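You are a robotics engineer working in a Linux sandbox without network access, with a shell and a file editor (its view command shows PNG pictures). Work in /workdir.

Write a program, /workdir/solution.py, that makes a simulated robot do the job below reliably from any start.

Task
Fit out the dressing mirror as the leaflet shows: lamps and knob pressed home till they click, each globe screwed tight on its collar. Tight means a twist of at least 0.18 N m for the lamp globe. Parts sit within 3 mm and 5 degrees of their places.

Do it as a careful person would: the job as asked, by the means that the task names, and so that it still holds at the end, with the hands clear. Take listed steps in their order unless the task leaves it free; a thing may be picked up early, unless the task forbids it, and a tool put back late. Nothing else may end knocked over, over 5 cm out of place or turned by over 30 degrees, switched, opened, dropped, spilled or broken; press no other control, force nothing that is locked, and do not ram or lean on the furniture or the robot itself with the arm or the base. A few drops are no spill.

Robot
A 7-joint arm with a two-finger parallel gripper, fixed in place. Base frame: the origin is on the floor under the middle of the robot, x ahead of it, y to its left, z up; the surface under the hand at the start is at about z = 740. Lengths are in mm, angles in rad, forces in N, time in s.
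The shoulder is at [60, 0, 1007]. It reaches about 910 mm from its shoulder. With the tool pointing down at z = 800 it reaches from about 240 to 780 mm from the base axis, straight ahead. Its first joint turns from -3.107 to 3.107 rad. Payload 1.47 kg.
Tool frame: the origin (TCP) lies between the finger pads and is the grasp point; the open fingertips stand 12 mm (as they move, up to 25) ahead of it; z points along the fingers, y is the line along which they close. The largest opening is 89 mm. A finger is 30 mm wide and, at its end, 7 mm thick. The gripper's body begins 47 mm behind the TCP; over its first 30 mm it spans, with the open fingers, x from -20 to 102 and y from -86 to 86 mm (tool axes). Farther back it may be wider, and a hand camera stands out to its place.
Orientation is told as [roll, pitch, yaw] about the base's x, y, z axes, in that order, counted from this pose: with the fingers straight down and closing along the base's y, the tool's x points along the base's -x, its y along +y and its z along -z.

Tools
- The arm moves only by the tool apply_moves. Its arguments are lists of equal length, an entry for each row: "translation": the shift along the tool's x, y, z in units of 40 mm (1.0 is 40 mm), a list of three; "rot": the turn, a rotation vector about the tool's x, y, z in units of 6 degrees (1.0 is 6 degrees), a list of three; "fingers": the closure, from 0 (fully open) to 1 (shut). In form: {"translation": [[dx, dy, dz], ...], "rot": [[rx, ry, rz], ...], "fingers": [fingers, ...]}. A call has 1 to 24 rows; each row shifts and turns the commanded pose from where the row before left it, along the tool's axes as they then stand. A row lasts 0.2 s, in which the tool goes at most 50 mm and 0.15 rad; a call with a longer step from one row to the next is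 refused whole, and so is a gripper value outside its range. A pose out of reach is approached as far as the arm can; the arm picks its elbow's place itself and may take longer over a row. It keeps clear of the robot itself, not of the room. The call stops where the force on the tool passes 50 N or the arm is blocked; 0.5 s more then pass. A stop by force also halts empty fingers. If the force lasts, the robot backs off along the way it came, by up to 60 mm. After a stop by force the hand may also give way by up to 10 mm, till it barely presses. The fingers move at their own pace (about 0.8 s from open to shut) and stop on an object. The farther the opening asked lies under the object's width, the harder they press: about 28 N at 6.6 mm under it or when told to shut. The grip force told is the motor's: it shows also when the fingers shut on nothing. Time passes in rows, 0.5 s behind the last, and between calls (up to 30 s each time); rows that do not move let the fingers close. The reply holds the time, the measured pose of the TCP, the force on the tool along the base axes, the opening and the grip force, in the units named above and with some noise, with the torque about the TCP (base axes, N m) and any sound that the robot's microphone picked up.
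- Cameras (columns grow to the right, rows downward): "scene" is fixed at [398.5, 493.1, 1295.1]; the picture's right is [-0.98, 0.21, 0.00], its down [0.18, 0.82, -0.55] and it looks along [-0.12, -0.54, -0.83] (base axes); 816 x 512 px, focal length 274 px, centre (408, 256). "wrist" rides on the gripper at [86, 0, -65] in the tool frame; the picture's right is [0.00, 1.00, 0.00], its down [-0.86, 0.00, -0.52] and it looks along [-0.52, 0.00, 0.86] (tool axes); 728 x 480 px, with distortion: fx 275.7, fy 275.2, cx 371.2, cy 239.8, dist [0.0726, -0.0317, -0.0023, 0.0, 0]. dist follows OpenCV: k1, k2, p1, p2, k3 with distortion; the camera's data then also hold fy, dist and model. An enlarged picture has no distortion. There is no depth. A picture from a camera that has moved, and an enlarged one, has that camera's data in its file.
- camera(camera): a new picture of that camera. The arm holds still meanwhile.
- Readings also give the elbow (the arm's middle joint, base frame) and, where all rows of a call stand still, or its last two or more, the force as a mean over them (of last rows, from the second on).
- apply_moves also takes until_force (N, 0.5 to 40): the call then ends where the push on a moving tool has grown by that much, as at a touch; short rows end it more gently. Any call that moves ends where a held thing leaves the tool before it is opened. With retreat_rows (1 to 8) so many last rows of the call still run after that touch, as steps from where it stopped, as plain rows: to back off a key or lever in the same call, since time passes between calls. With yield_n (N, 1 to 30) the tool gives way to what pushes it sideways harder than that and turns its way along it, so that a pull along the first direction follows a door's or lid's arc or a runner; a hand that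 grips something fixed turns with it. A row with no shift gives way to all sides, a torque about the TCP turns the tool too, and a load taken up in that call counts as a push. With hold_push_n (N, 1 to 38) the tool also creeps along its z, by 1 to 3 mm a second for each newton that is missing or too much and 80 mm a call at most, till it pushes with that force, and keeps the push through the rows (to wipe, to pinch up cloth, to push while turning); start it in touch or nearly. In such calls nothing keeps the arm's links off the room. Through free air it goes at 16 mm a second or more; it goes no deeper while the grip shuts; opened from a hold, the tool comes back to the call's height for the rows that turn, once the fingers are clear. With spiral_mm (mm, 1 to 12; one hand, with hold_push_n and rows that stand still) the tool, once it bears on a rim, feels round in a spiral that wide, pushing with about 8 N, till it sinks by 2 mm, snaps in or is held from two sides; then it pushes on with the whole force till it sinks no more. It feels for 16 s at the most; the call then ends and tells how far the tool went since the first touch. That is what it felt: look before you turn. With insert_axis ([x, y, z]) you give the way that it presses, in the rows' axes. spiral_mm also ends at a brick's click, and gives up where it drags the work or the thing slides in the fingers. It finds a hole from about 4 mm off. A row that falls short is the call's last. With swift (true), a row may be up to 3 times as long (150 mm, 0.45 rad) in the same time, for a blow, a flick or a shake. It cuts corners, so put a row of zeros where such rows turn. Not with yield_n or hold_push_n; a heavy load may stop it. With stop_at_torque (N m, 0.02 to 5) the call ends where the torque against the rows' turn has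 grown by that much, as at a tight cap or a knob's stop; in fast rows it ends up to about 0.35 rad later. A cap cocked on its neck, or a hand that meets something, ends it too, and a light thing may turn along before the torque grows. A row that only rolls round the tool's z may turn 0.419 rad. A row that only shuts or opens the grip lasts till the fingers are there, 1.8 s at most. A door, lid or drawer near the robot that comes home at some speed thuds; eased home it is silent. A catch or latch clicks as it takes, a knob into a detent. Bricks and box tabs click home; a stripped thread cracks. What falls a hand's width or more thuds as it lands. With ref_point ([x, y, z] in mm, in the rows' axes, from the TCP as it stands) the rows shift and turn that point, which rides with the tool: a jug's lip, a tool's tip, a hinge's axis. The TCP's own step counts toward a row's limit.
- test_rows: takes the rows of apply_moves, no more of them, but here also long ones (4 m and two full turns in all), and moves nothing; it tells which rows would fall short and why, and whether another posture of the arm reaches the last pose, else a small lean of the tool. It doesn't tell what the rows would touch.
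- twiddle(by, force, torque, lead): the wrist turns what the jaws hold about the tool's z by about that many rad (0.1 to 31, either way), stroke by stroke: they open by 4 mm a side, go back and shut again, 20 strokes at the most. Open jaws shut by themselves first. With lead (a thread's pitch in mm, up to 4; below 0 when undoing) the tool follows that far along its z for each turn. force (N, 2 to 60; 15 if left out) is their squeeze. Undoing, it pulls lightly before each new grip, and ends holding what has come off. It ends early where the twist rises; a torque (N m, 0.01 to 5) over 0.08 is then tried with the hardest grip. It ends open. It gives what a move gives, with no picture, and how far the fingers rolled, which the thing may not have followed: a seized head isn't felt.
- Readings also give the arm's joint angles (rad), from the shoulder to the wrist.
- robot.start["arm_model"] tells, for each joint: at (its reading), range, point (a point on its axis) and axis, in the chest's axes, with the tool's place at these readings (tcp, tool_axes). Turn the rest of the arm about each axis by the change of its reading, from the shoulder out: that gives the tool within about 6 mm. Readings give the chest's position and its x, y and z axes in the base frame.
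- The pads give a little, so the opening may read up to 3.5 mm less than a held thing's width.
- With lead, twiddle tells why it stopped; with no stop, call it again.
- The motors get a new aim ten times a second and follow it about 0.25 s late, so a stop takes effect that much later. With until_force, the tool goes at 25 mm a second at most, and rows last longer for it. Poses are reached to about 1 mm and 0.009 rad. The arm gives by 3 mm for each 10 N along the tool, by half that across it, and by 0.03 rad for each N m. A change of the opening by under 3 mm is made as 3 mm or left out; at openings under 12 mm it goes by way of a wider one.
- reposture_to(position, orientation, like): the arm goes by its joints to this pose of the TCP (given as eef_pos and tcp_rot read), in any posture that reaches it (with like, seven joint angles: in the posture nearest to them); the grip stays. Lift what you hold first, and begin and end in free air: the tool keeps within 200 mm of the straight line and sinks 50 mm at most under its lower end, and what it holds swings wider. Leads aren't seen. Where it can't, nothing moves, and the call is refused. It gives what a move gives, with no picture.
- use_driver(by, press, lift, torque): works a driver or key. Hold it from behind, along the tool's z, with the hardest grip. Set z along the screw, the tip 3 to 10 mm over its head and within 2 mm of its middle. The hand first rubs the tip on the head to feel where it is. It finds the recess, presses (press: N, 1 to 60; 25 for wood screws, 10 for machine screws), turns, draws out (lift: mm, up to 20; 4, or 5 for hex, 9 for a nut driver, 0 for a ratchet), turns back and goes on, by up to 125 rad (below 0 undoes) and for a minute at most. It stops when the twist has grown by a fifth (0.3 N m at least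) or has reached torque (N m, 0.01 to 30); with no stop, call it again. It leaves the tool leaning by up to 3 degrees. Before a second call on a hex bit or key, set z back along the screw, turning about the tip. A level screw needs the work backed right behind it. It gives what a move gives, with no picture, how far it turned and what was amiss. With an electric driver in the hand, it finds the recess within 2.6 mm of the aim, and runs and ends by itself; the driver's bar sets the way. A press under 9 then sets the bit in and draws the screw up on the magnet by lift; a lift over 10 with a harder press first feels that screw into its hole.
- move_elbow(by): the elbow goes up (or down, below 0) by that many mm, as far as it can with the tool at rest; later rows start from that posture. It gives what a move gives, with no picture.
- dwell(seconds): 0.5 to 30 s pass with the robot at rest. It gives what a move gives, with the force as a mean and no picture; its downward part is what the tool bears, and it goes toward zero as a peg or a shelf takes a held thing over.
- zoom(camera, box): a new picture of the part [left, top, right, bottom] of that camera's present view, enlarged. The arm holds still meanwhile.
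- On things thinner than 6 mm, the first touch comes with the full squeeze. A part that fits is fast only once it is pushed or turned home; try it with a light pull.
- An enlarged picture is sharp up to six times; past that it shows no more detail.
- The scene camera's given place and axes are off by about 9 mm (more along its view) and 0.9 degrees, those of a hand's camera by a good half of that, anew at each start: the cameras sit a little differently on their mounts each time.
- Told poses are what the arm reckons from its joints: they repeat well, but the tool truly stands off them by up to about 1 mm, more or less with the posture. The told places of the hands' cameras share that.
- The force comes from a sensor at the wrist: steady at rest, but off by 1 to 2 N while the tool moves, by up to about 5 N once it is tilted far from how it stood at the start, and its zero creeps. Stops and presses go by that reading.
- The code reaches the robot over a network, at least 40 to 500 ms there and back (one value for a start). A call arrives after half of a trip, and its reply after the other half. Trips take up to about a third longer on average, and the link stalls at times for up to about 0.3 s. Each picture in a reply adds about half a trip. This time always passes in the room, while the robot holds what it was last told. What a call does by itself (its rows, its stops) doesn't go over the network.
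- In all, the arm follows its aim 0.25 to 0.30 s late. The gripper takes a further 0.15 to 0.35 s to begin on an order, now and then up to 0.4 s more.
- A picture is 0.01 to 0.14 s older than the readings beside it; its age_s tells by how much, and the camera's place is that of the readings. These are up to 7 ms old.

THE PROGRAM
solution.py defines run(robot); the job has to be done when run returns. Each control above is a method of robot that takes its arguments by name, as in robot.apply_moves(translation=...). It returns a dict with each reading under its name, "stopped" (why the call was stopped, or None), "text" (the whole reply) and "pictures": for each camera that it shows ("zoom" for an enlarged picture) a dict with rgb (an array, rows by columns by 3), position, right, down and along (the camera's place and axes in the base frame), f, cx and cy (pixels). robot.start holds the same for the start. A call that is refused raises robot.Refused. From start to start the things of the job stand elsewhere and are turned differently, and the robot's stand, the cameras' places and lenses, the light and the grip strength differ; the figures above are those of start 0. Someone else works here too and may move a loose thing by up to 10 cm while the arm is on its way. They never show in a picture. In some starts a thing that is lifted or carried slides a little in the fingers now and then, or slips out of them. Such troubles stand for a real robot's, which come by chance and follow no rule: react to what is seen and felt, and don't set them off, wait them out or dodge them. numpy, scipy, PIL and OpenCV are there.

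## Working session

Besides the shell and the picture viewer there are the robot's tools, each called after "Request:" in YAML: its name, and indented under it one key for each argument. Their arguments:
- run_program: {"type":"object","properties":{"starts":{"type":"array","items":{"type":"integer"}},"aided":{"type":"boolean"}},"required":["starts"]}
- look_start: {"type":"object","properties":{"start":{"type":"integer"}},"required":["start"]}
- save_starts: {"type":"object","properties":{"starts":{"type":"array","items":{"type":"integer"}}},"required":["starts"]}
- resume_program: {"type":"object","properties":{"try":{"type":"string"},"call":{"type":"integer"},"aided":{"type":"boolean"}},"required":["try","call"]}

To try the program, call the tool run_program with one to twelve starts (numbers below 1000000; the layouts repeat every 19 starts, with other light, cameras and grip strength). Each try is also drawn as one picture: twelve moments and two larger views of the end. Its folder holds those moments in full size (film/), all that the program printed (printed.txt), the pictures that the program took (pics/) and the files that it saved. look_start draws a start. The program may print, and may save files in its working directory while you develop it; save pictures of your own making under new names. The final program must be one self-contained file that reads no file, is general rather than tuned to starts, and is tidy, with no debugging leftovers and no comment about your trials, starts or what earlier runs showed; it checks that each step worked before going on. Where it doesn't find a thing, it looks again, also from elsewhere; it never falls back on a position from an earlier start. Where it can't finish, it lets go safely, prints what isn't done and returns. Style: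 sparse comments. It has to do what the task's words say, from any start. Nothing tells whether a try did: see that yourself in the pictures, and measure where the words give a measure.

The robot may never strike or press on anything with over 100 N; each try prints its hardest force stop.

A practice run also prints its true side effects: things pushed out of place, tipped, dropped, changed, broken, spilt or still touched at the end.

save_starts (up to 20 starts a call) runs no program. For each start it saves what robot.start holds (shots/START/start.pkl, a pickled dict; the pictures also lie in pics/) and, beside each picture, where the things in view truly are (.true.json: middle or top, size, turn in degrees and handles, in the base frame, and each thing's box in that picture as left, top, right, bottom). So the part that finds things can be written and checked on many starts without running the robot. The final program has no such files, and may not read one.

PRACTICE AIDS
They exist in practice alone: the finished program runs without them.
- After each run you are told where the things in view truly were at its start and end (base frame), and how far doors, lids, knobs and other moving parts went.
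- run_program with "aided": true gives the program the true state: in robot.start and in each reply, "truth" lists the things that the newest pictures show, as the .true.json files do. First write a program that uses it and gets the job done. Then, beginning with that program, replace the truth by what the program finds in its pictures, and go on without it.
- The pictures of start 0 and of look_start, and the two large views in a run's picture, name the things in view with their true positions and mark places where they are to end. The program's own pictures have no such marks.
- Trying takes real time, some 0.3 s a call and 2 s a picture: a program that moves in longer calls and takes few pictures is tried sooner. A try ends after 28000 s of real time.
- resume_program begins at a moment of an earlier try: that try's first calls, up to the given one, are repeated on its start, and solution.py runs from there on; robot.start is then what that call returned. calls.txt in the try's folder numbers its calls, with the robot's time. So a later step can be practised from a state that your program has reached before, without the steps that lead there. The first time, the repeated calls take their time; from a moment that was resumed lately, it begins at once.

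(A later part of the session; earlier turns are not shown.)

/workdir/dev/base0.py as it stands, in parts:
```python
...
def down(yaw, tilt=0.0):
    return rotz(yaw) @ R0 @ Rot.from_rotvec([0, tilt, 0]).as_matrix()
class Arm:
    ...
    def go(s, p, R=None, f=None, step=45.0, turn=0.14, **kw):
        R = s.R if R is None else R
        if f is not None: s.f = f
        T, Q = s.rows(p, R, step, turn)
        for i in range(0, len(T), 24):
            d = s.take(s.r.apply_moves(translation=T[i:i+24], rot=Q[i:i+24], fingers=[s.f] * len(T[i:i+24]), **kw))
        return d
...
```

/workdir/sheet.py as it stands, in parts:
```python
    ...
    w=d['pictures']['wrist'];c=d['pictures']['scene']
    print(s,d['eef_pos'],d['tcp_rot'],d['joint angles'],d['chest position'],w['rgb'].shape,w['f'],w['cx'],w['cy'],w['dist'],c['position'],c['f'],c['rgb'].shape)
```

View /workdir/runs/003_start0/film.png

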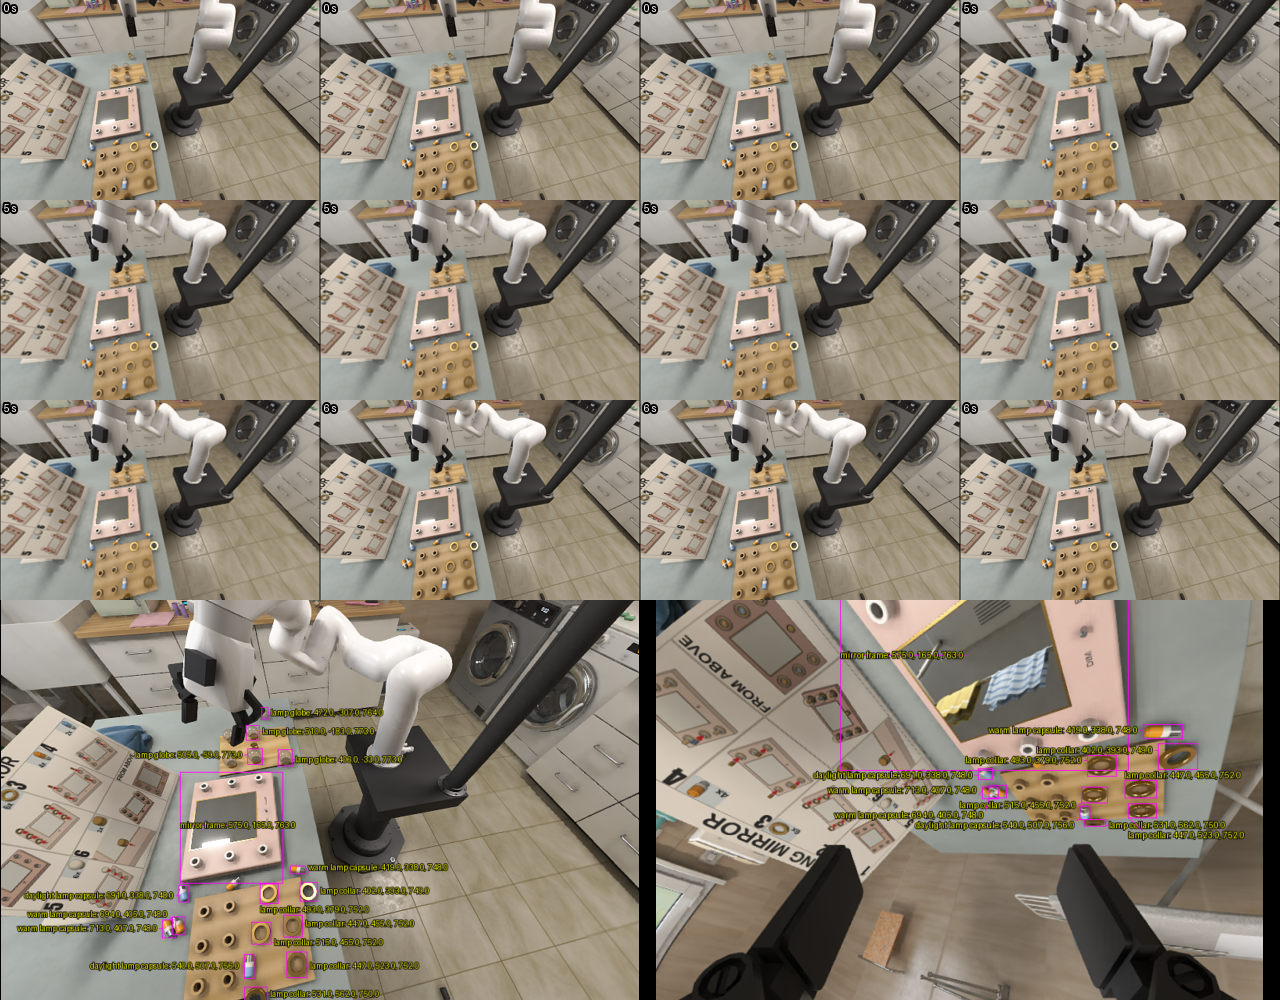

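View /workdir/runs/003_start0/pics/002_wrist.png

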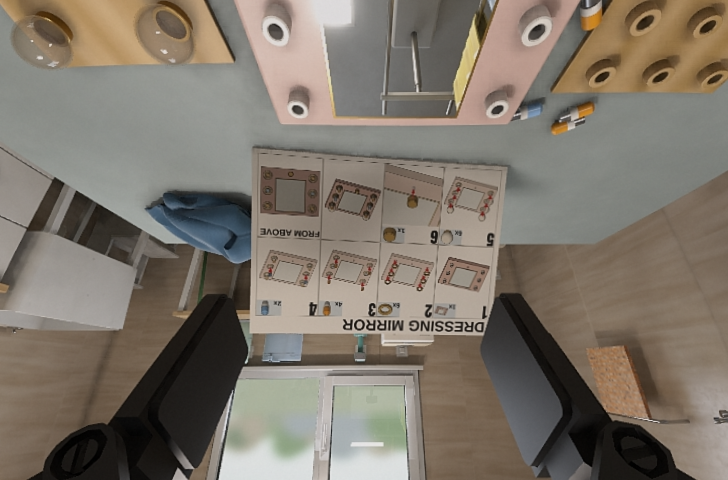

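View /workdir/runs/003_start0/pics/003_zoom.png

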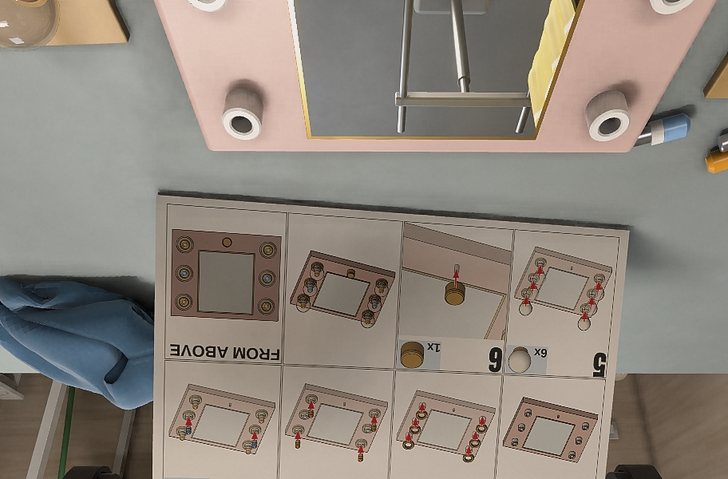

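```bash
cd /workdir; cat >> dev/base0.py <<'E'
def project(c, P):
    P = np.atleast_2d(P) - c['position']
    x = P @ c['right'] / (P @ c['along']); y = P @ c['down'] / (P @ c['along'])
    if 'dist' in c:
        k1, k2, p1, p2, k3 = c['dist']; r2 = x*x + y*y
        g = 1 + k1*r2 + k2*r2*r2 + k3*r2**3
        x, y = x*g + 2*p1*x*y + p2*(r2 + 2*x*x), y*g + p1*(r2 + 2*y*y) + 2*p2*x*y
    return np.stack([c['cx'] + c['f']*x, c['cy'] + c.get('fy', c['f'])*y], -1)
def wristcam(a):
    return dict(position=a.p + a.R @ [86, 0, -65], right=a.R @ [0, 1, 0], down=a.R @ [-0.8567, 0, -0.5157], along=a.R @ [-0.5157, 0, 0.8567], f=275.7, fy=275.2, cx=371.2, cy=239.8, dist=[0.0726, -0.0317, -0.0023, 0, 0])
def zoomat(a, P, k=6):
    u, v = project(wristcam(a), P)[0]
    w, h = 728 / k, 480 / k
    l = int(np.clip(u - w/2, 0, 728 - w)); t = int(np.clip(v - h/2, 0, 480 - h))
    return a.r.zoom(camera='wrist', box=[l, t, int(l + w), int(t + h)])['pictures']['zoom']
def save(n, ims, cols=2):
    ims = [cv2.resize(i['rgb'] if isinstance(i, dict) else i, (728, 480)) for i in ims]
    while len(ims) % cols: ims.append(ims[0]*0)
    cv2.imwrite(n, np.vstack([np.hstack(ims[i:i+cols]) for i in range(0, len(ims), cols)])[:, :, ::-1])
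E
cat dev/base0.py > solution.py; cat >> solution.py <<'E'
def run(robot):
    a = Arm(robot)
    d = a.go([520, 130, 1050], down(0, -0.6))
    L = []
    for b in [[250,150,385,240],[375,155,510,245],[250,232,385,322],[370,235,505,325]]:
        L.append(robot.zoom(camera='wrist', box=b)['pictures']['zoom']['rgb'][::-1, ::-1])
    save('leaf.png', L[::-1])
    L = []
    a.go([500, 165, 900], down(0))
    a.go([490, 165, 815], down(0))
    L.append(robot.camera(camera='wrist')['pictures']['wrist'])
    L.append(zoomat(a, [487, 165, 770], 5))
    a.go([500, 285, 850], down(0))
    a.go([500, 285, 820], down(0))
    L.append(zoomat(a, [500, 285, 780], 4))
    a.go([430, 340, 810], down(0))
    L.append(zoomat(a, [419, 338, 748], 4))
    L.append(zoomat(a, [402, 393, 748], 4))
    a.go([515, 455, 810], down(0))
    L.append(zoomat(a, [515, 455, 748], 4))
    save('parts1.png', L); L = []
    a.go([600, 455, 820], down(0))
    L.append(robot.camera(camera='wrist')['pictures']['wrist'])
    a.go([500, 400, 900], down(0))
    a.go([505, -59, 900], down(0))
    a.go([505, -59, 840], down(0))
    L.append(zoomat(a, [505, -59, 773], 3))
    a.go([505, -120, 840], down(0))
    L.append(zoomat(a, [505, -120, 758], 5))
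    a.go([472, -307, 840], down(0))
    L.append(zoomat(a, [472, -307, 764], 3))
    a.go([552, -307, 840], down(0))
    L.append(zoomat(a, [472, -307, 764], 3))
    a.go([392, -307, 840], down(0, -0.3))
    L.append(zoomat(a, [472, -307, 764], 4))
    save('parts2.png', L)
E
```

```text
(no output)
```

Request:
run_program:
  starts: [0]

```text
start 0: the program ran to its end; ended at 32 s after 31 calls; force stops 0; side effects: none; picture: runs/004_start0/film.png
truly, at the start (base frame, mm): mirror frame middle [575.0, 165.0, 763.0], turned -90.0 degrees; lamp collar middle [531.0, 562.0, 750.0], turned 56.0 degrees; lamp collar middle [515.0, 455.0, 752.0], turned -90.0 degrees; lamp collar middle [493.0, 379.0, 752.0], turned -168.0 degrees; lamp collar middle [447.0, 523.0, 752.0], turned -90.0 degrees; lamp collar middle [447.0, 455.0, 752.0], turned -90.0 degrees; lamp collar middle [402.0, 393.0, 749.0], turned -53.0 degrees; warm lamp capsule middle [713.0, 407.0, 748.0], turned 31.0 degrees; lamp globe middle [406.0, -33.0, 773.0], turned 178.0 degrees; daylight lamp capsule middle [691.0, 338.0, 748.0], turned -69.0 degrees; lamp globe middle [472.0, -307.0, 764.0], turned 75.0 degrees; warm lamp capsule middle [694.0, 405.0, 748.0], turned -148.0 degrees; lamp globe middle [505.0, -59.0, 773.0], turned -88.0 degrees; warm lamp capsule middle [419.0, 338.0, 748.0], turned 69.0 degrees; lamp globe middle [510.0, -183.0, 773.0], turned -88.0 degrees; daylight lamp capsule middle [540.0, 507.0, 756.0], turned 172.0 degrees
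truly, at the end (base frame, mm): mirror frame middle [575.0, 165.0, 763.0], turned -90.0 degrees; lamp collar middle [531.0, 562.0, 750.0], turned 56.0 degrees; lamp collar middle [515.0, 455.0, 752.0], turned -90.0 degrees; lamp collar middle [493.0, 379.0, 752.0], turned -168.0 degrees; lamp collar middle [447.0, 523.0, 752.0], turned -90.0 degrees; lamp collar middle [447.0, 455.0, 752.0], turned -90.0 degrees; lamp collar middle [402.0, 393.0, 749.0], turned -53.0 degrees; warm lamp capsule middle [713.0, 407.0, 748.0], turned 31.0 degrees; lamp globe middle [406.0, -33.0, 773.0], turned 178.0 degrees; daylight lamp capsule middle [691.0, 338.0, 748.0], turned -69.0 degrees; lamp globe middle [472.0, -307.0, 764.0], turned 75.0 degrees; warm lamp capsule middle [694.0, 405.0, 748.0], turned -148.0 degrees; lamp globe middle [505.0, -59.0, 773.0], turned -88.0 degrees; warm lamp capsule middle [419.0, 338.0, 748.0], turned 69.0 degrees; lamp globe middle [510.0, -183.0, 773.0], turned -88.0 degrees; daylight lamp capsule middle [540.0, 507.0, 756.0], turned 172.0 degrees
```

```bash
cd /workdir; ls runs/004_start0 runs/004_start0/*/ | head -80
```

```text
runs/004_start0:
calls.txt
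film
film.png
leaf.png
parts1.png
parts2.png
pics
printed.txt
solution.py

runs/004_start0/film/:
00_0s.png
01_5s.png
02_5s.png
03_11s.png
04_16s.png
05_16s.png
06_22s.png
07_22s.png
08_27s.png
09_32s.png
10_32s.png
11_32s.png

runs/004_start0/pics/:
000_scene.json
000_scene.png
000_wrist.json
000_wrist.png
002_zoom.json
002_zoom.png
003_zoom.json
003_zoom.png
004_zoom.json
004_zoom.png
005_zoom.json
005_zoom.png
009_wrist.json
009_wrist.png
010_zoom.json
010_zoom.png
013_zoom.json
013_zoom.png
016_zoom.json
016_zoom.png
017_zoom.json
017_zoom.png
019_zoom.json
019_zoom.png
022_wrist.json
022_wrist.png
027_zoom.json
027_zoom.png
029_zoom.json
029_zoom.png
032_zoom.json
032_zoom.png
034_zoom.json
034_zoom.png
036_zoom.json
036_zoom.png
```

View /workdir/runs/004_start0/leaf.png

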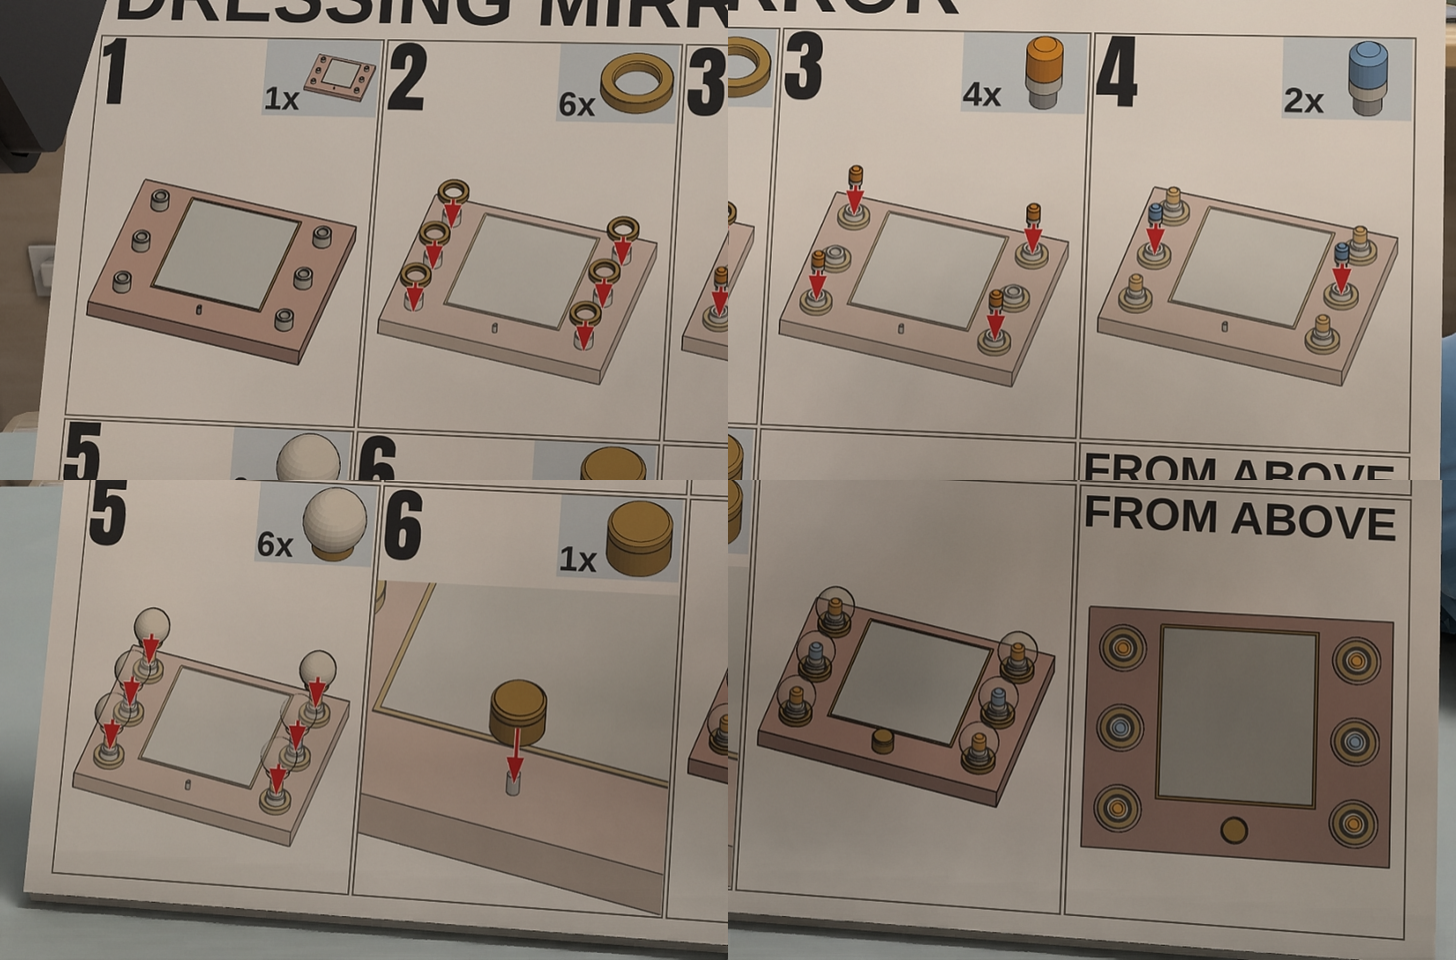

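View /workdir/runs/004_start0/parts1.png

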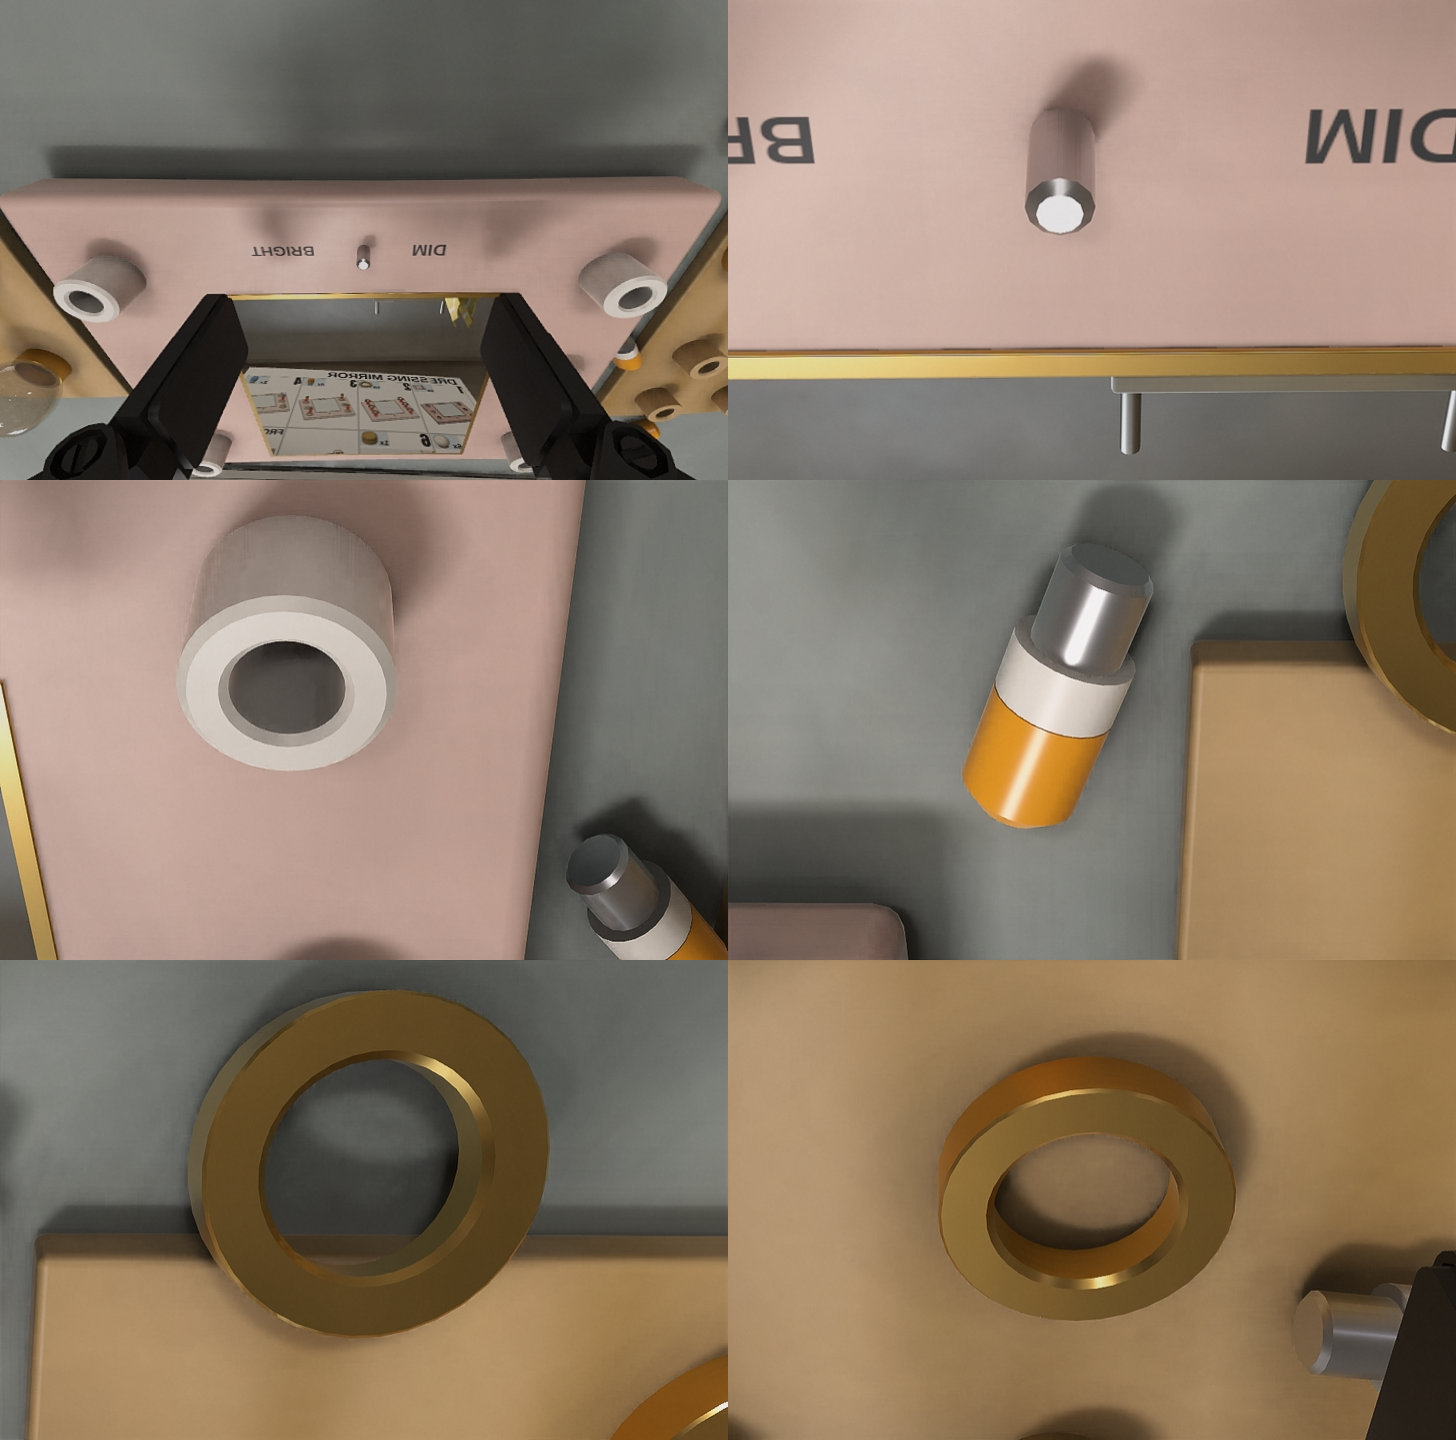

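View /workdir/runs/004_start0/parts2.png

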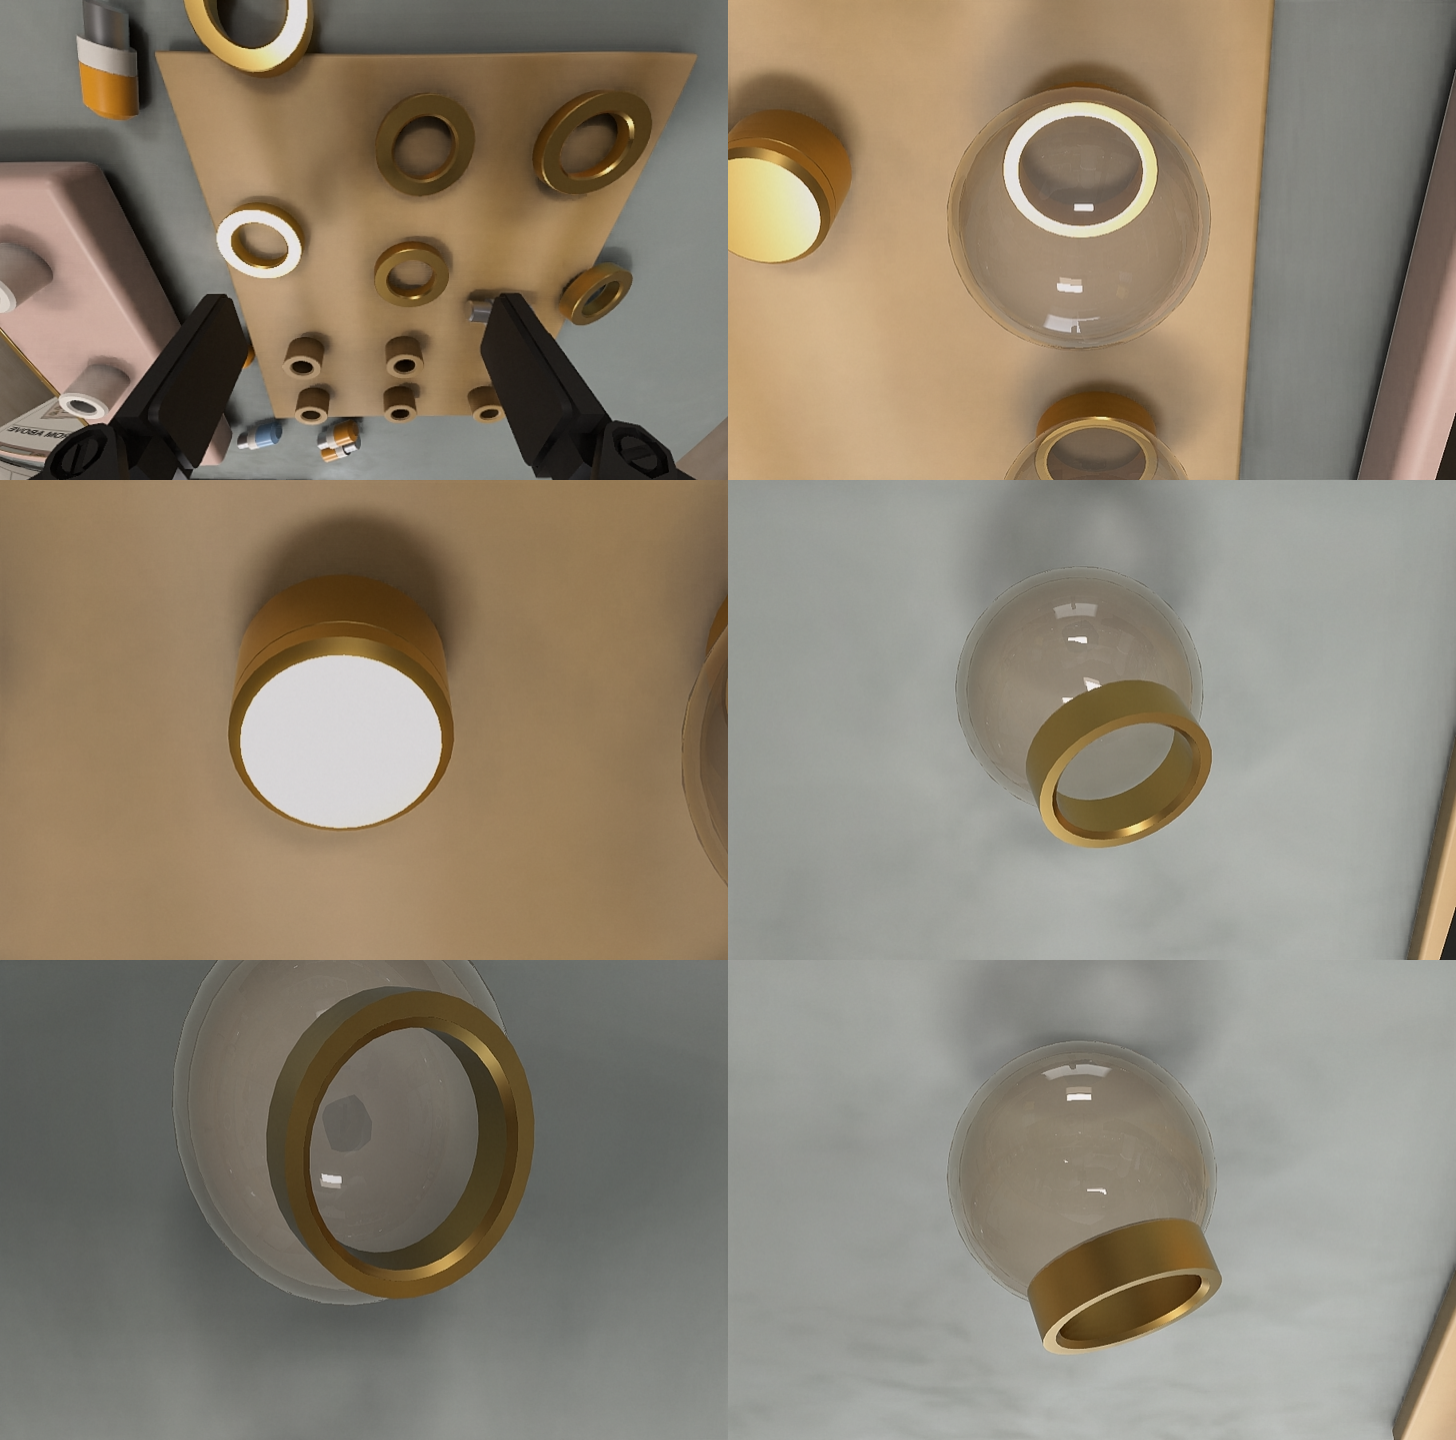

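```bash
cd /workdir; cat > dev/kin.py <<'E'
import math
import numpy as np
import cv2
from scipy.spatial.transform import Rotation as Rot

R0 = np.diag([-1.0, 1.0, -1.0])
UP = np.array([0.0, 0.0, 1.0])
def unit(v):
    v = np.asarray(v, float); return v / np.linalg.norm(v)
def turn(v):
    return cv2.Rodrigues(np.asarray(v, float))[0]
def rotvec(R):
    return Rot.from_matrix(R).as_rotvec()
def flat(a):
    return np.array([math.cos(a), math.sin(a), 0.0])
def hand(side, pitch=0.0):
    """camera on the side `side` (azimuth); pitch>0 raises the camera side"""
    return turn([0, 0, side + math.pi]) @ R0 @ turn([0, pitch, 0])
class Kin:
    def __init__(s, start):
        m = start['arm_model']; A = np.array(start['chest axes']).T; c = np.array(start['chest position'])
        s.at = np.array(m['at']); s.lim = np.array(m['range'])
        s.pt = np.array(m['point']) @ A.T + c; s.ax = np.array([unit(A @ a) for a in m['axis']])
        s.tcp = A @ m['tcp'] + c; s.R = Rot.from_matrix(A @ np.array(m['tool_axes']).T).as_matrix()
    def fk(s, q):
        R = np.eye(3); t = np.zeros(3); P = np.empty((7, 3)); W = np.empty((7, 3))
        for i in range(7):
            P[i] = R @ s.pt[i] + t; W[i] = R @ s.ax[i]
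            R = R @ turn(s.ax[i] * (q[i] - s.at[i])); t = P[i] - R @ s.pt[i]
        return R @ s.tcp + t, R @ s.R, P, W
    def ik(s, p, R, q):
        q = np.array(q, float)
        for _ in range(60):
            p1, R1, P, W = s.fk(q)
            e = np.r_[(p - p1) / 300, cv2.Rodrigues(R @ R1.T)[0].ravel(), -q[2]]
            if np.abs(e).max() < 1e-3: return q
            J = np.vstack([np.cross(W, p1 - P).T / 300, W.T, np.eye(7)[2]])
            d = np.linalg.solve(J.T @ J + 1e-4 * np.eye(7), J.T @ e)
            q += d * min(1, 0.4 / np.abs(d).max())
        return None
E
cat > t1.py <<'E'
import sys,pickle; sys.path.insert(0,'dev')
from kin import *
np.set_printoptions(precision=3,suppress=True,linewidth=150)
for s in (0,2,7):
    d=pickle.load(open(f'shots/{s}/start.pkl','rb')); k=Kin(d)
    p,R,P,W=k.fk(np.zeros(7)); print(p);print(R);print(np.hstack([P,W]))
print(hand(0,0.5))
for r in (300,400,500,600,700,760,780):
    print(r,k.ik(np.array([r,0,770.]),hand(0),[0,0,0,1.8,0,1.3,0]),k.ik(np.array([r,0,810.]),hand(0,1.1),[0,0,0,1.8,0,1.3,0]),k.ik(np.array([r,0,810.]),hand(1.57,1.1),[0,0,0,1.8,0,1.3,-1]))
E
python3 t1.py
```

```text
[ -40.953   -0.065 1889.063]
[[-1.     0.001  0.   ]
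 [-0.001 -1.    -0.   ]
 [ 0.    -0.     1.   ]]
[[  59.9      0.024 1006.8      0.       0.       1.   ]
 [  59.9      0.024 1006.8     -0.       1.       0.   ]
 [  59.951    0.003 1299.79     0.       0.       1.   ]
 [ 112.438    0.054 1299.823   -0.001    1.       0.   ]
 [  35.02    -0.078 1642.315    0.      -0.       1.   ]
 [  35.02    -0.078 1642.315   -0.001    1.       0.   ]
 [ -40.979   -0.093 1739.262    0.      -0.       1.   ]]
[ -41.045    0.05  1889.072]
[[-1.  0. -0.]
 [-0. -1.  0.]
 [-0.  0.  1.]]
[[  60.       0.    1006.9      0.       0.       1.   ]
 [  60.       0.    1006.9     -0.       1.       0.   ]
 [  59.948   -0.032 1299.929    0.       0.       1.   ]
 [ 112.551    0.015 1299.878   -0.       1.      -0.   ]
 [  34.986    0.044 1642.285   -0.       0.       1.   ]
 [  34.986    0.044 1642.285   -0.       1.      -0.   ]
 [ -41.022    0.003 1739.272   -0.       0.       1.   ]]
[ -41.005    0.232 1889.16 ]
[[-1.  0. -0.]
 [-0. -1. -0.]
 [-0. -0.  1.]]
[[  60.1      0.2   1006.9      0.       0.       1.   ]
 [  60.1      0.2   1006.9      0.       1.       0.   ]
 [  60.059    0.24  1299.864   -0.      -0.       1.   ]
 [ 112.614    0.182 1299.877    0.       1.       0.   ]
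 [  35.01     0.209 1642.389   -0.       0.       1.   ]
 [  35.01     0.209 1642.389   -0.       1.       0.   ]
 [ -40.985    0.208 1739.36    -0.      -0.       1.   ]]
[[ 0.878 -0.     0.479]
 [-0.    -1.    -0.   ]
 [ 0.479  0.    -0.878]]
300 [-0.001 -0.317  0.     3.057 -0.     0.402 -0.001] [ 0.002 -1.53  -0.     3.99   0.004 -0.418 -0.003] [-0.703  0.179  0.     2.631  0.776  1.327 -2.882]
400 [-0.001  0.01   0.     2.719 -0.     0.413 -0.001] [-0.002  0.844 -0.     3.021 -0.002 -1.823 -0.001] [-0.543  0.353 -0.     2.358  0.899  1.349 -2.766]
500 [-0.001  0.264  0.     2.361 -0.     0.518 -0.001] [-0.001  0.673 -0.     2.801 -0.001 -1.431 -0.001] [-0.441  0.547  0.     2.034  0.961  1.388 -2.63 ]
600 [-0.     0.514  0.     1.955 -0.     0.673 -0.001] [-0.001  0.686  0.     2.509 -0.001 -1.153 -0.   ] [-0.374  0.778  0.     1.636  0.99   1.448 -2.467]
700 [-0.     0.81   0.     1.438 -0.     0.894 -0.   ] [-0.001  0.788  0.     2.164 -0.001 -0.911 -0.   ] [-0.33   1.108  0.     1.055  1.003  1.557 -2.239]
760 [-0.     1.075  0.     0.957 -0.     1.109 -0.   ] [-0.001  0.883  0.     1.924 -0.001 -0.765  0.   ] None
780 [-0.     1.245  0.     0.646 -0.     1.251 -0.   ] [-0.001  0.92   0.     1.836 -0.001 -0.715  0.   ] None
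```

```bash
cd /workdir; cat > dev/arm0.py <<'E'
import pickle
np.set_printoptions(precision=3, suppress=True, linewidth=170)
def rpy(R): return Rot.from_matrix(R @ R0).as_euler('xyz')
class Arm:
    def __init__(s, robot):
        s.r = robot; s.f = 0.0; s.k = Kin(robot.start); s.take(robot.start); s.log = []
    def take(s, d):
        s.d = d
        s.p = np.array(d['eef_pos'], float)
        s.R = Rot.from_euler('xyz', d['tcp_rot']).as_matrix() @ R0
        s.q = np.array(d['joint angles'])
        return d
    def show(s, tag, p=None, R=None):
        d = s.d
        extra = [l for l in d['text'].split('\n') if l.split(':')[0] not in ('clock','eef_pos','tcp_rot','wrist_force','torque','width','grasp_force','joint angles','elbow','chest position','chest axes',"joints allow a turn about the tool's z of")]
        print(tag, 't', d['clock'], 'p', s.p, '' if p is None else f'ep {s.p - p} er {rotvec(s.R @ R.T)}', 'q', s.q.round(2), 'F', d['wrist_force'], 'T', d['torque'], 'w', d['width'], d['grasp_force'], d['stopped'] or '', extra or '')
    def rows(s, p, R, step=45.0, ang=0.14):
        dp = np.asarray(p, float) - s.p
        rv = rotvec(s.R.T @ R)
        n = max(1, math.ceil(np.linalg.norm(dp) / step), math.ceil(np.linalg.norm(rv) / ang))
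        T = []; Rc = s.R
        for i in range(n):
            T.append((Rc.T @ dp / n / 40).tolist()); Rc = Rc @ turn(rv / n)
        return T, [(rv / n / math.radians(6)).tolist()] * n
    def go(s, p, R=None, f=None, step=45.0, ang=0.14, tag='go', **kw):
        R = s.R if R is None else R; p = np.array(p, float)
        if f is not None: s.f = f
        T, Q = s.rows(p, R, step, ang)
        for i in range(0, len(T), 24):
            d = s.take(s.r.apply_moves(translation=T[i:i+24], rot=Q[i:i+24], fingers=[s.f] * len(T[i:i+24]), **kw))
        s.show(tag, p, R)
        return d
    def jump(s, p, R, like):
        p = np.array(p, float)
        s.take(s.r.reposture_to(position=p.tolist(), orientation=rpy(R).tolist(), like=list(map(float, like)))); s.show('jump', p, R)
    def grip(s, f, n=1, **kw):
        s.f = f
        s.take(s.r.apply_moves(translation=[[0,0,0]]*n, rot=[[0,0,0]]*n, fingers=[f]*n, **kw)); s.show('grip')
    def shot(s, P=None, k=1, tag=''):
        if k == 1:
            c = s.r.camera(camera='wrist')['pictures']['wrist']
        else:
            x = s.R.T @ (np.array(P, float) - s.p) - [86, 0, -65]
            z = x @ [-0.5157, 0, 0.8567]; u = 371.2 + 275.7 * x[1] / z; v = 239.8 + 275.2 * (x @ [-0.8567, 0, -0.5157]) / z
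            w, h = 728 / k, 480 / k
            l = int(np.clip(u - w/2, 0, 728 - w)); t = int(np.clip(v - h/2, 0, 480 - h))
            c = s.r.zoom(camera='wrist', box=[l, t, int(l + w), int(t + h)])['pictures']['zoom']
        c = dict(c, tp=s.p, tR=s.R, tag=tag, width=s.d['width'], q=s.q); s.log.append(c)
        return c
    def scene(s, P, k):
        c = s.r.start['pictures']['scene']; x = np.array(P, float) - c['position']
        u = c['cx'] + c['f'] * (x @ c['right']) / (x @ c['along']); v = c['cy'] + c['f'] * (x @ c['down']) / (x @ c['along'])
        w, h = 816 / k, 512 / k
        l = int(np.clip(u - w/2, 0, 816 - w)); t = int(np.clip(v - h/2, 0, 512 - h))
        c = s.r.zoom(camera='scene', box=[l, t, int(l + w), int(t + h)])['pictures']['zoom']
        c = dict(c, tp=s.p, tR=s.R, tag='scene', width=s.d['width'], q=s.q); s.log.append(c)
        return c
    def dump(s, n='views.pkl'):
        pickle.dump(s.log, open(n, 'wb'))
def save(n, ims, cols=2, size=(728, 480)):
    ims = [cv2.resize(i['rgb'] if isinstance(i, dict) else i, size, interpolation=cv2.INTER_AREA) for i in ims]
    while len(ims) % cols: ims.append(ims[0]*0)
    cv2.imwrite(n, np.vstack([np.hstack(ims[i:i+cols]) for i in range(0, len(ims), cols)])[:, :, ::-1])
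E
cat dev/kin.py dev/arm0.py > solution.py; cat >> solution.py <<'E'
def run(robot):
    a = Arm(robot)
    p = np.array([500, 100, 950.]); R = hand(0.2)
    q = a.k.ik(p, R, [0,0,0,1.8,0,1.3,0]); print(q)
    a.jump(p, R, q)
    for i in range(3): a.grip(0)
    a.take(robot.dwell(seconds=2)); a.show('dwell')
    for i in range(3): a.go(p, R)
    for i in range(3): a.go(p + [0.5*(i+1), 0, 0], R)
    a.go([500, 100, 850], R)
    a.go([500, 100, 850], R)
    a.go([520, 165, 900], hand(0.2, 0.5))
    a.go([520, 165, 900], hand(0.2, 1.1))
    a.scene([480, 165, 930], 3)
    a.go([520, 165, 900], hand(0.8, 1.1))
    a.go([520, 165, 900], hand(1.57, 1.1))
    a.scene([520, 100, 930], 3)
    a.go([520, 165, 900], hand(1.57, 0.5))
    a.go([520, 165, 900], hand(1.57, 0))
    a.scene([520, 165, 1000], 3)
    a.go([520, 165, 900], hand(0, 0))
    a.scene([520, 165, 1000], 3)
    a.go([520, 165, 900], hand(-1.57, 0))
    a.scene([520, 165, 1000], 3)
    a.go([520, 165, 900], hand(-1.57, -0.45))
    a.go([520, 165, 900], hand(0, -0.45))
    a.go([520, 165, 900], hand(0, 0))
    a.grip(0.8)
    a.scene([520, 165, 930], 6)
    save('hand.png', a.log); a.dump('hand.pkl'); a.log = []
    a.grip(0)
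    c = np.array([575, 165, 786.])
    for side, pitch, dist in [(0.3, 0.54, 260), (1.8, 0.3, 240), (2.8, 0.0, 260), (0.3, 0.1, 250), (-1.2, 0.54, 240), (-2.4, 0.0, 250), (-1.2, 0.9, 260)]:
        R = hand(side, pitch); al = R @ unit([-0.5157 + 0.17*0.8567, 0, 0.8567 + 0.17*0.5157])
        p = c - al * dist - R @ [86, 0, -65]
        if p[0] > 640: p[0] = 640
        q = a.k.ik(p, R, [0.3,0,0,1.8,0,1.3,0.3 - side]); print(q)
        a.jump(p, R, q)
        a.shot(tag='cal')
    save('cal.png', a.log, 3, (546, 360)); a.dump()
E
```

```text
(no output)
```

Request:
run_program:
  starts: [0]

```text
start 0: the program ran to its end; ended at 71 s after 46 calls; force stops 0; side effects: none; picture: runs/005_start0/film.png
truly, at the start (base frame, mm): mirror frame middle [575.0, 165.0, 763.0], turned -90.0 degrees; lamp collar middle [531.0, 562.0, 750.0], turned 56.0 degrees; lamp collar middle [515.0, 455.0, 752.0], turned -90.0 degrees; lamp collar middle [493.0, 379.0, 752.0], turned -168.0 degrees; lamp collar middle [447.0, 523.0, 752.0], turned -90.0 degrees; lamp collar middle [447.0, 455.0, 752.0], turned -90.0 degrees; lamp collar middle [402.0, 393.0, 749.0], turned -53.0 degrees; warm lamp capsule middle [713.0, 407.0, 748.0], turned 31.0 degrees; lamp globe middle [406.0, -33.0, 773.0], turned 178.0 degrees; daylight lamp capsule middle [691.0, 338.0, 748.0], turned -69.0 degrees; lamp globe middle [472.0, -307.0, 764.0], turned 75.0 degrees; warm lamp capsule middle [694.0, 405.0, 748.0], turned -148.0 degrees; lamp globe middle [505.0, -59.0, 773.0], turned -88.0 degrees; warm lamp capsule middle [419.0, 338.0, 748.0], turned 69.0 degrees; lamp globe middle [510.0, -183.0, 773.0], turned -88.0 degrees; daylight lamp capsule middle [540.0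, 507.0, 756.0], turned 172.0 degrees
truly, at the end (base frame, mm): mirror frame middle [575.0, 165.0, 763.0], turned -90.0 degrees; lamp collar middle [531.0, 562.0, 750.0], turned 56.0 degrees; lamp collar middle [493.0, 379.0, 752.0], turned -168.0 degrees; lamp collar middle [447.0, 523.0, 752.0], turned -90.0 degrees; warm lamp capsule middle [713.0, 407.0, 748.0], turned 31.0 degrees; lamp globe middle [406.0, -33.0, 773.0], turned 178.0 degrees; daylight lamp capsule middle [691.0, 338.0, 748.0], turned -69.0 degrees; lamp globe middle [472.0, -307.0, 764.0], turned 75.0 degrees; warm lamp capsule middle [694.0, 405.0, 748.0], turned -148.0 degrees; lamp globe middle [505.0, -59.0, 773.0], turned -88.0 degrees; warm lamp capsule middle [419.0, 338.0, 748.0], turned 69.0 degrees; lamp globe middle [510.0, -183.0, 773.0], turned -88.0 degrees; lamp globe middle [587.0, -55.0, 773.0], turned -88.0 degrees; warm lamp capsule middle [575.0, 340.0, 748.0], turned 127.0 degrees; lamp globe middle [592.0, -179.0, 773.0], turned -88.0 degrees; dimmer knob middle [509.0, -120.0, 757.0], turned 118.0 degrees
, -0.2] T [-0.03, 0.0, -0.02] w 88.7 0.0  ['out of reach, approached as far as the arm can: row 1 (row 1: joint 1, 5, 7 at its end (1 is at the shoulder); short by 2.0 mm and 0.122 rad)']
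go t 42.2 p [517.2 159.1 899.7] ep [-2.8 -5.9 -0.3] er [ 0.291 -0.059  0.266] q [ 3.07 -0.57 -2.79  1.5  -3.03 -1.01  3.04] F [0.1, 0.3, 0.1] T [-0.05, 0.01, -0.01] w 88.7 0.1  ['out of reach, approached as far as the arm can: row 1 (row 1: joint 1, 5, 7 at its end (1 is at the shoulder); short by 3.0 mm and 0.122 rad)']
grip t 44.3 p [517.2 159.2 899.6]  q [ 3.08 -0.57 -2.79  1.5  -3.03 -1.01  3.05] F [0.2, 0.4, 0.2] T [-0.07, 0.03, -0.01] w 18.0 0.0  ['mean force: [0.05, 0.2, 0.09]']
grip t 46.9 p [517.2 159.2 899.6]  q [ 3.08 -0.57 -2.79  1.5  -3.03 -1.01  3.05] F [-0.1, 0.2, 0.1] T [-0.04, 0.0, -0.02] w 88.7 0.0  ['mean force: [0.03, 0.17, 0.17]']
[ 0.31  -0.283  0.     2.64  -0.023  0.244  0.032]
jump t 51.7 p [495.1 140.2 942.1] ep [-0.185 -0.141 -0.336] er [-0.001 -0.001  0.003] q [ 0.32 -0.28 -0.    2.64 -0.03  0.24  0.03] F [0.1, 0.2, 0.1] T [-0.06, 0.01, 0.03] w 88.7 0.0  
[ 0.11   0.278 -0.     1.788  0.33   1.133 -1.839]
jump t 55.4 p [585.8 120.9 937.6] ep [ 0.5    0.048 -0.241] er [-0.002 -0.    -0.   ] q [ 0.13  0.28 -0.02  1.79  0.34  1.13 -1.84] F [-0.3, 0.1, 0.2] T [-0.02, -0.05, -0.03] w 88.7 0.1  
[ 0.32   0.216 -0.     1.784 -0.     1.142 -2.48 ]
jump t 57.5 p [566.8 167.5 963.4] ep [ 0.149 -0.468  0.323] er [ 0.001 -0.004  0.002] q [ 0.3   0.21  0.02  1.79 -0.01  1.14 -2.48] F [0.3, 0.3, -0.2] T [-0.04, 0.04, 0.0] w 88.7 0.0  
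[ 0.31   0.137  0.     1.941 -0.001  0.964  0.011]
jump t 61.9 p [563.7 161.7 953.5] ep [-0.254  0.117  0.051] er [ 0.001 -0.003 -0.001] q [ 0.34  0.13 -0.03  1.95  0.    0.96  0.01] F [0.0, 0.4, 0.4] T [-0.06, 0.01, 0.0] w 88.7 0.0  
[ 0.661  0.387 -0.     1.708 -0.543  1.264  2.087]
jump t 65.7 p [545.8 239.8 922.7] ep [-0.165  0.119 -0.013] er [-0.002  0.001  0.001] q [ 0.67  0.39 -0.    1.71 -0.54  1.26  2.08] F [0.3, -0.1, 0.2] T [0.01, 0.03, 0.03] w 88.7 0.0  
[ 0.306  0.23  -0.     1.792 -0.     1.119  2.706]
jump t 67.9 p [571.2 161.2 953.1] ep [ 0.043 -0.279 -0.667] er [ 0.002 -0.002 -0.005] q [ 0.32  0.23 -0.02  1.8   0.01  1.11  2.71] F [0.0, 0.4, 0.1] T [-0.07, 0.0, 0.0] w 88.7 0.1  
[ 0.868  0.641 -0.     1.484 -0.76   1.561  2.297]
jump t 70.4 p [526.6 289.2 903.2] ep [-0.133  0.051  0.186] er [0.    0.002 0.001] q [ 0.86  0.64  0.01  1.48 -0.76  1.56  2.3 ] F [-0.1, 0.3, -0.4] T [-0.12, -0.06, 0.06] w 88.7 0.0
```

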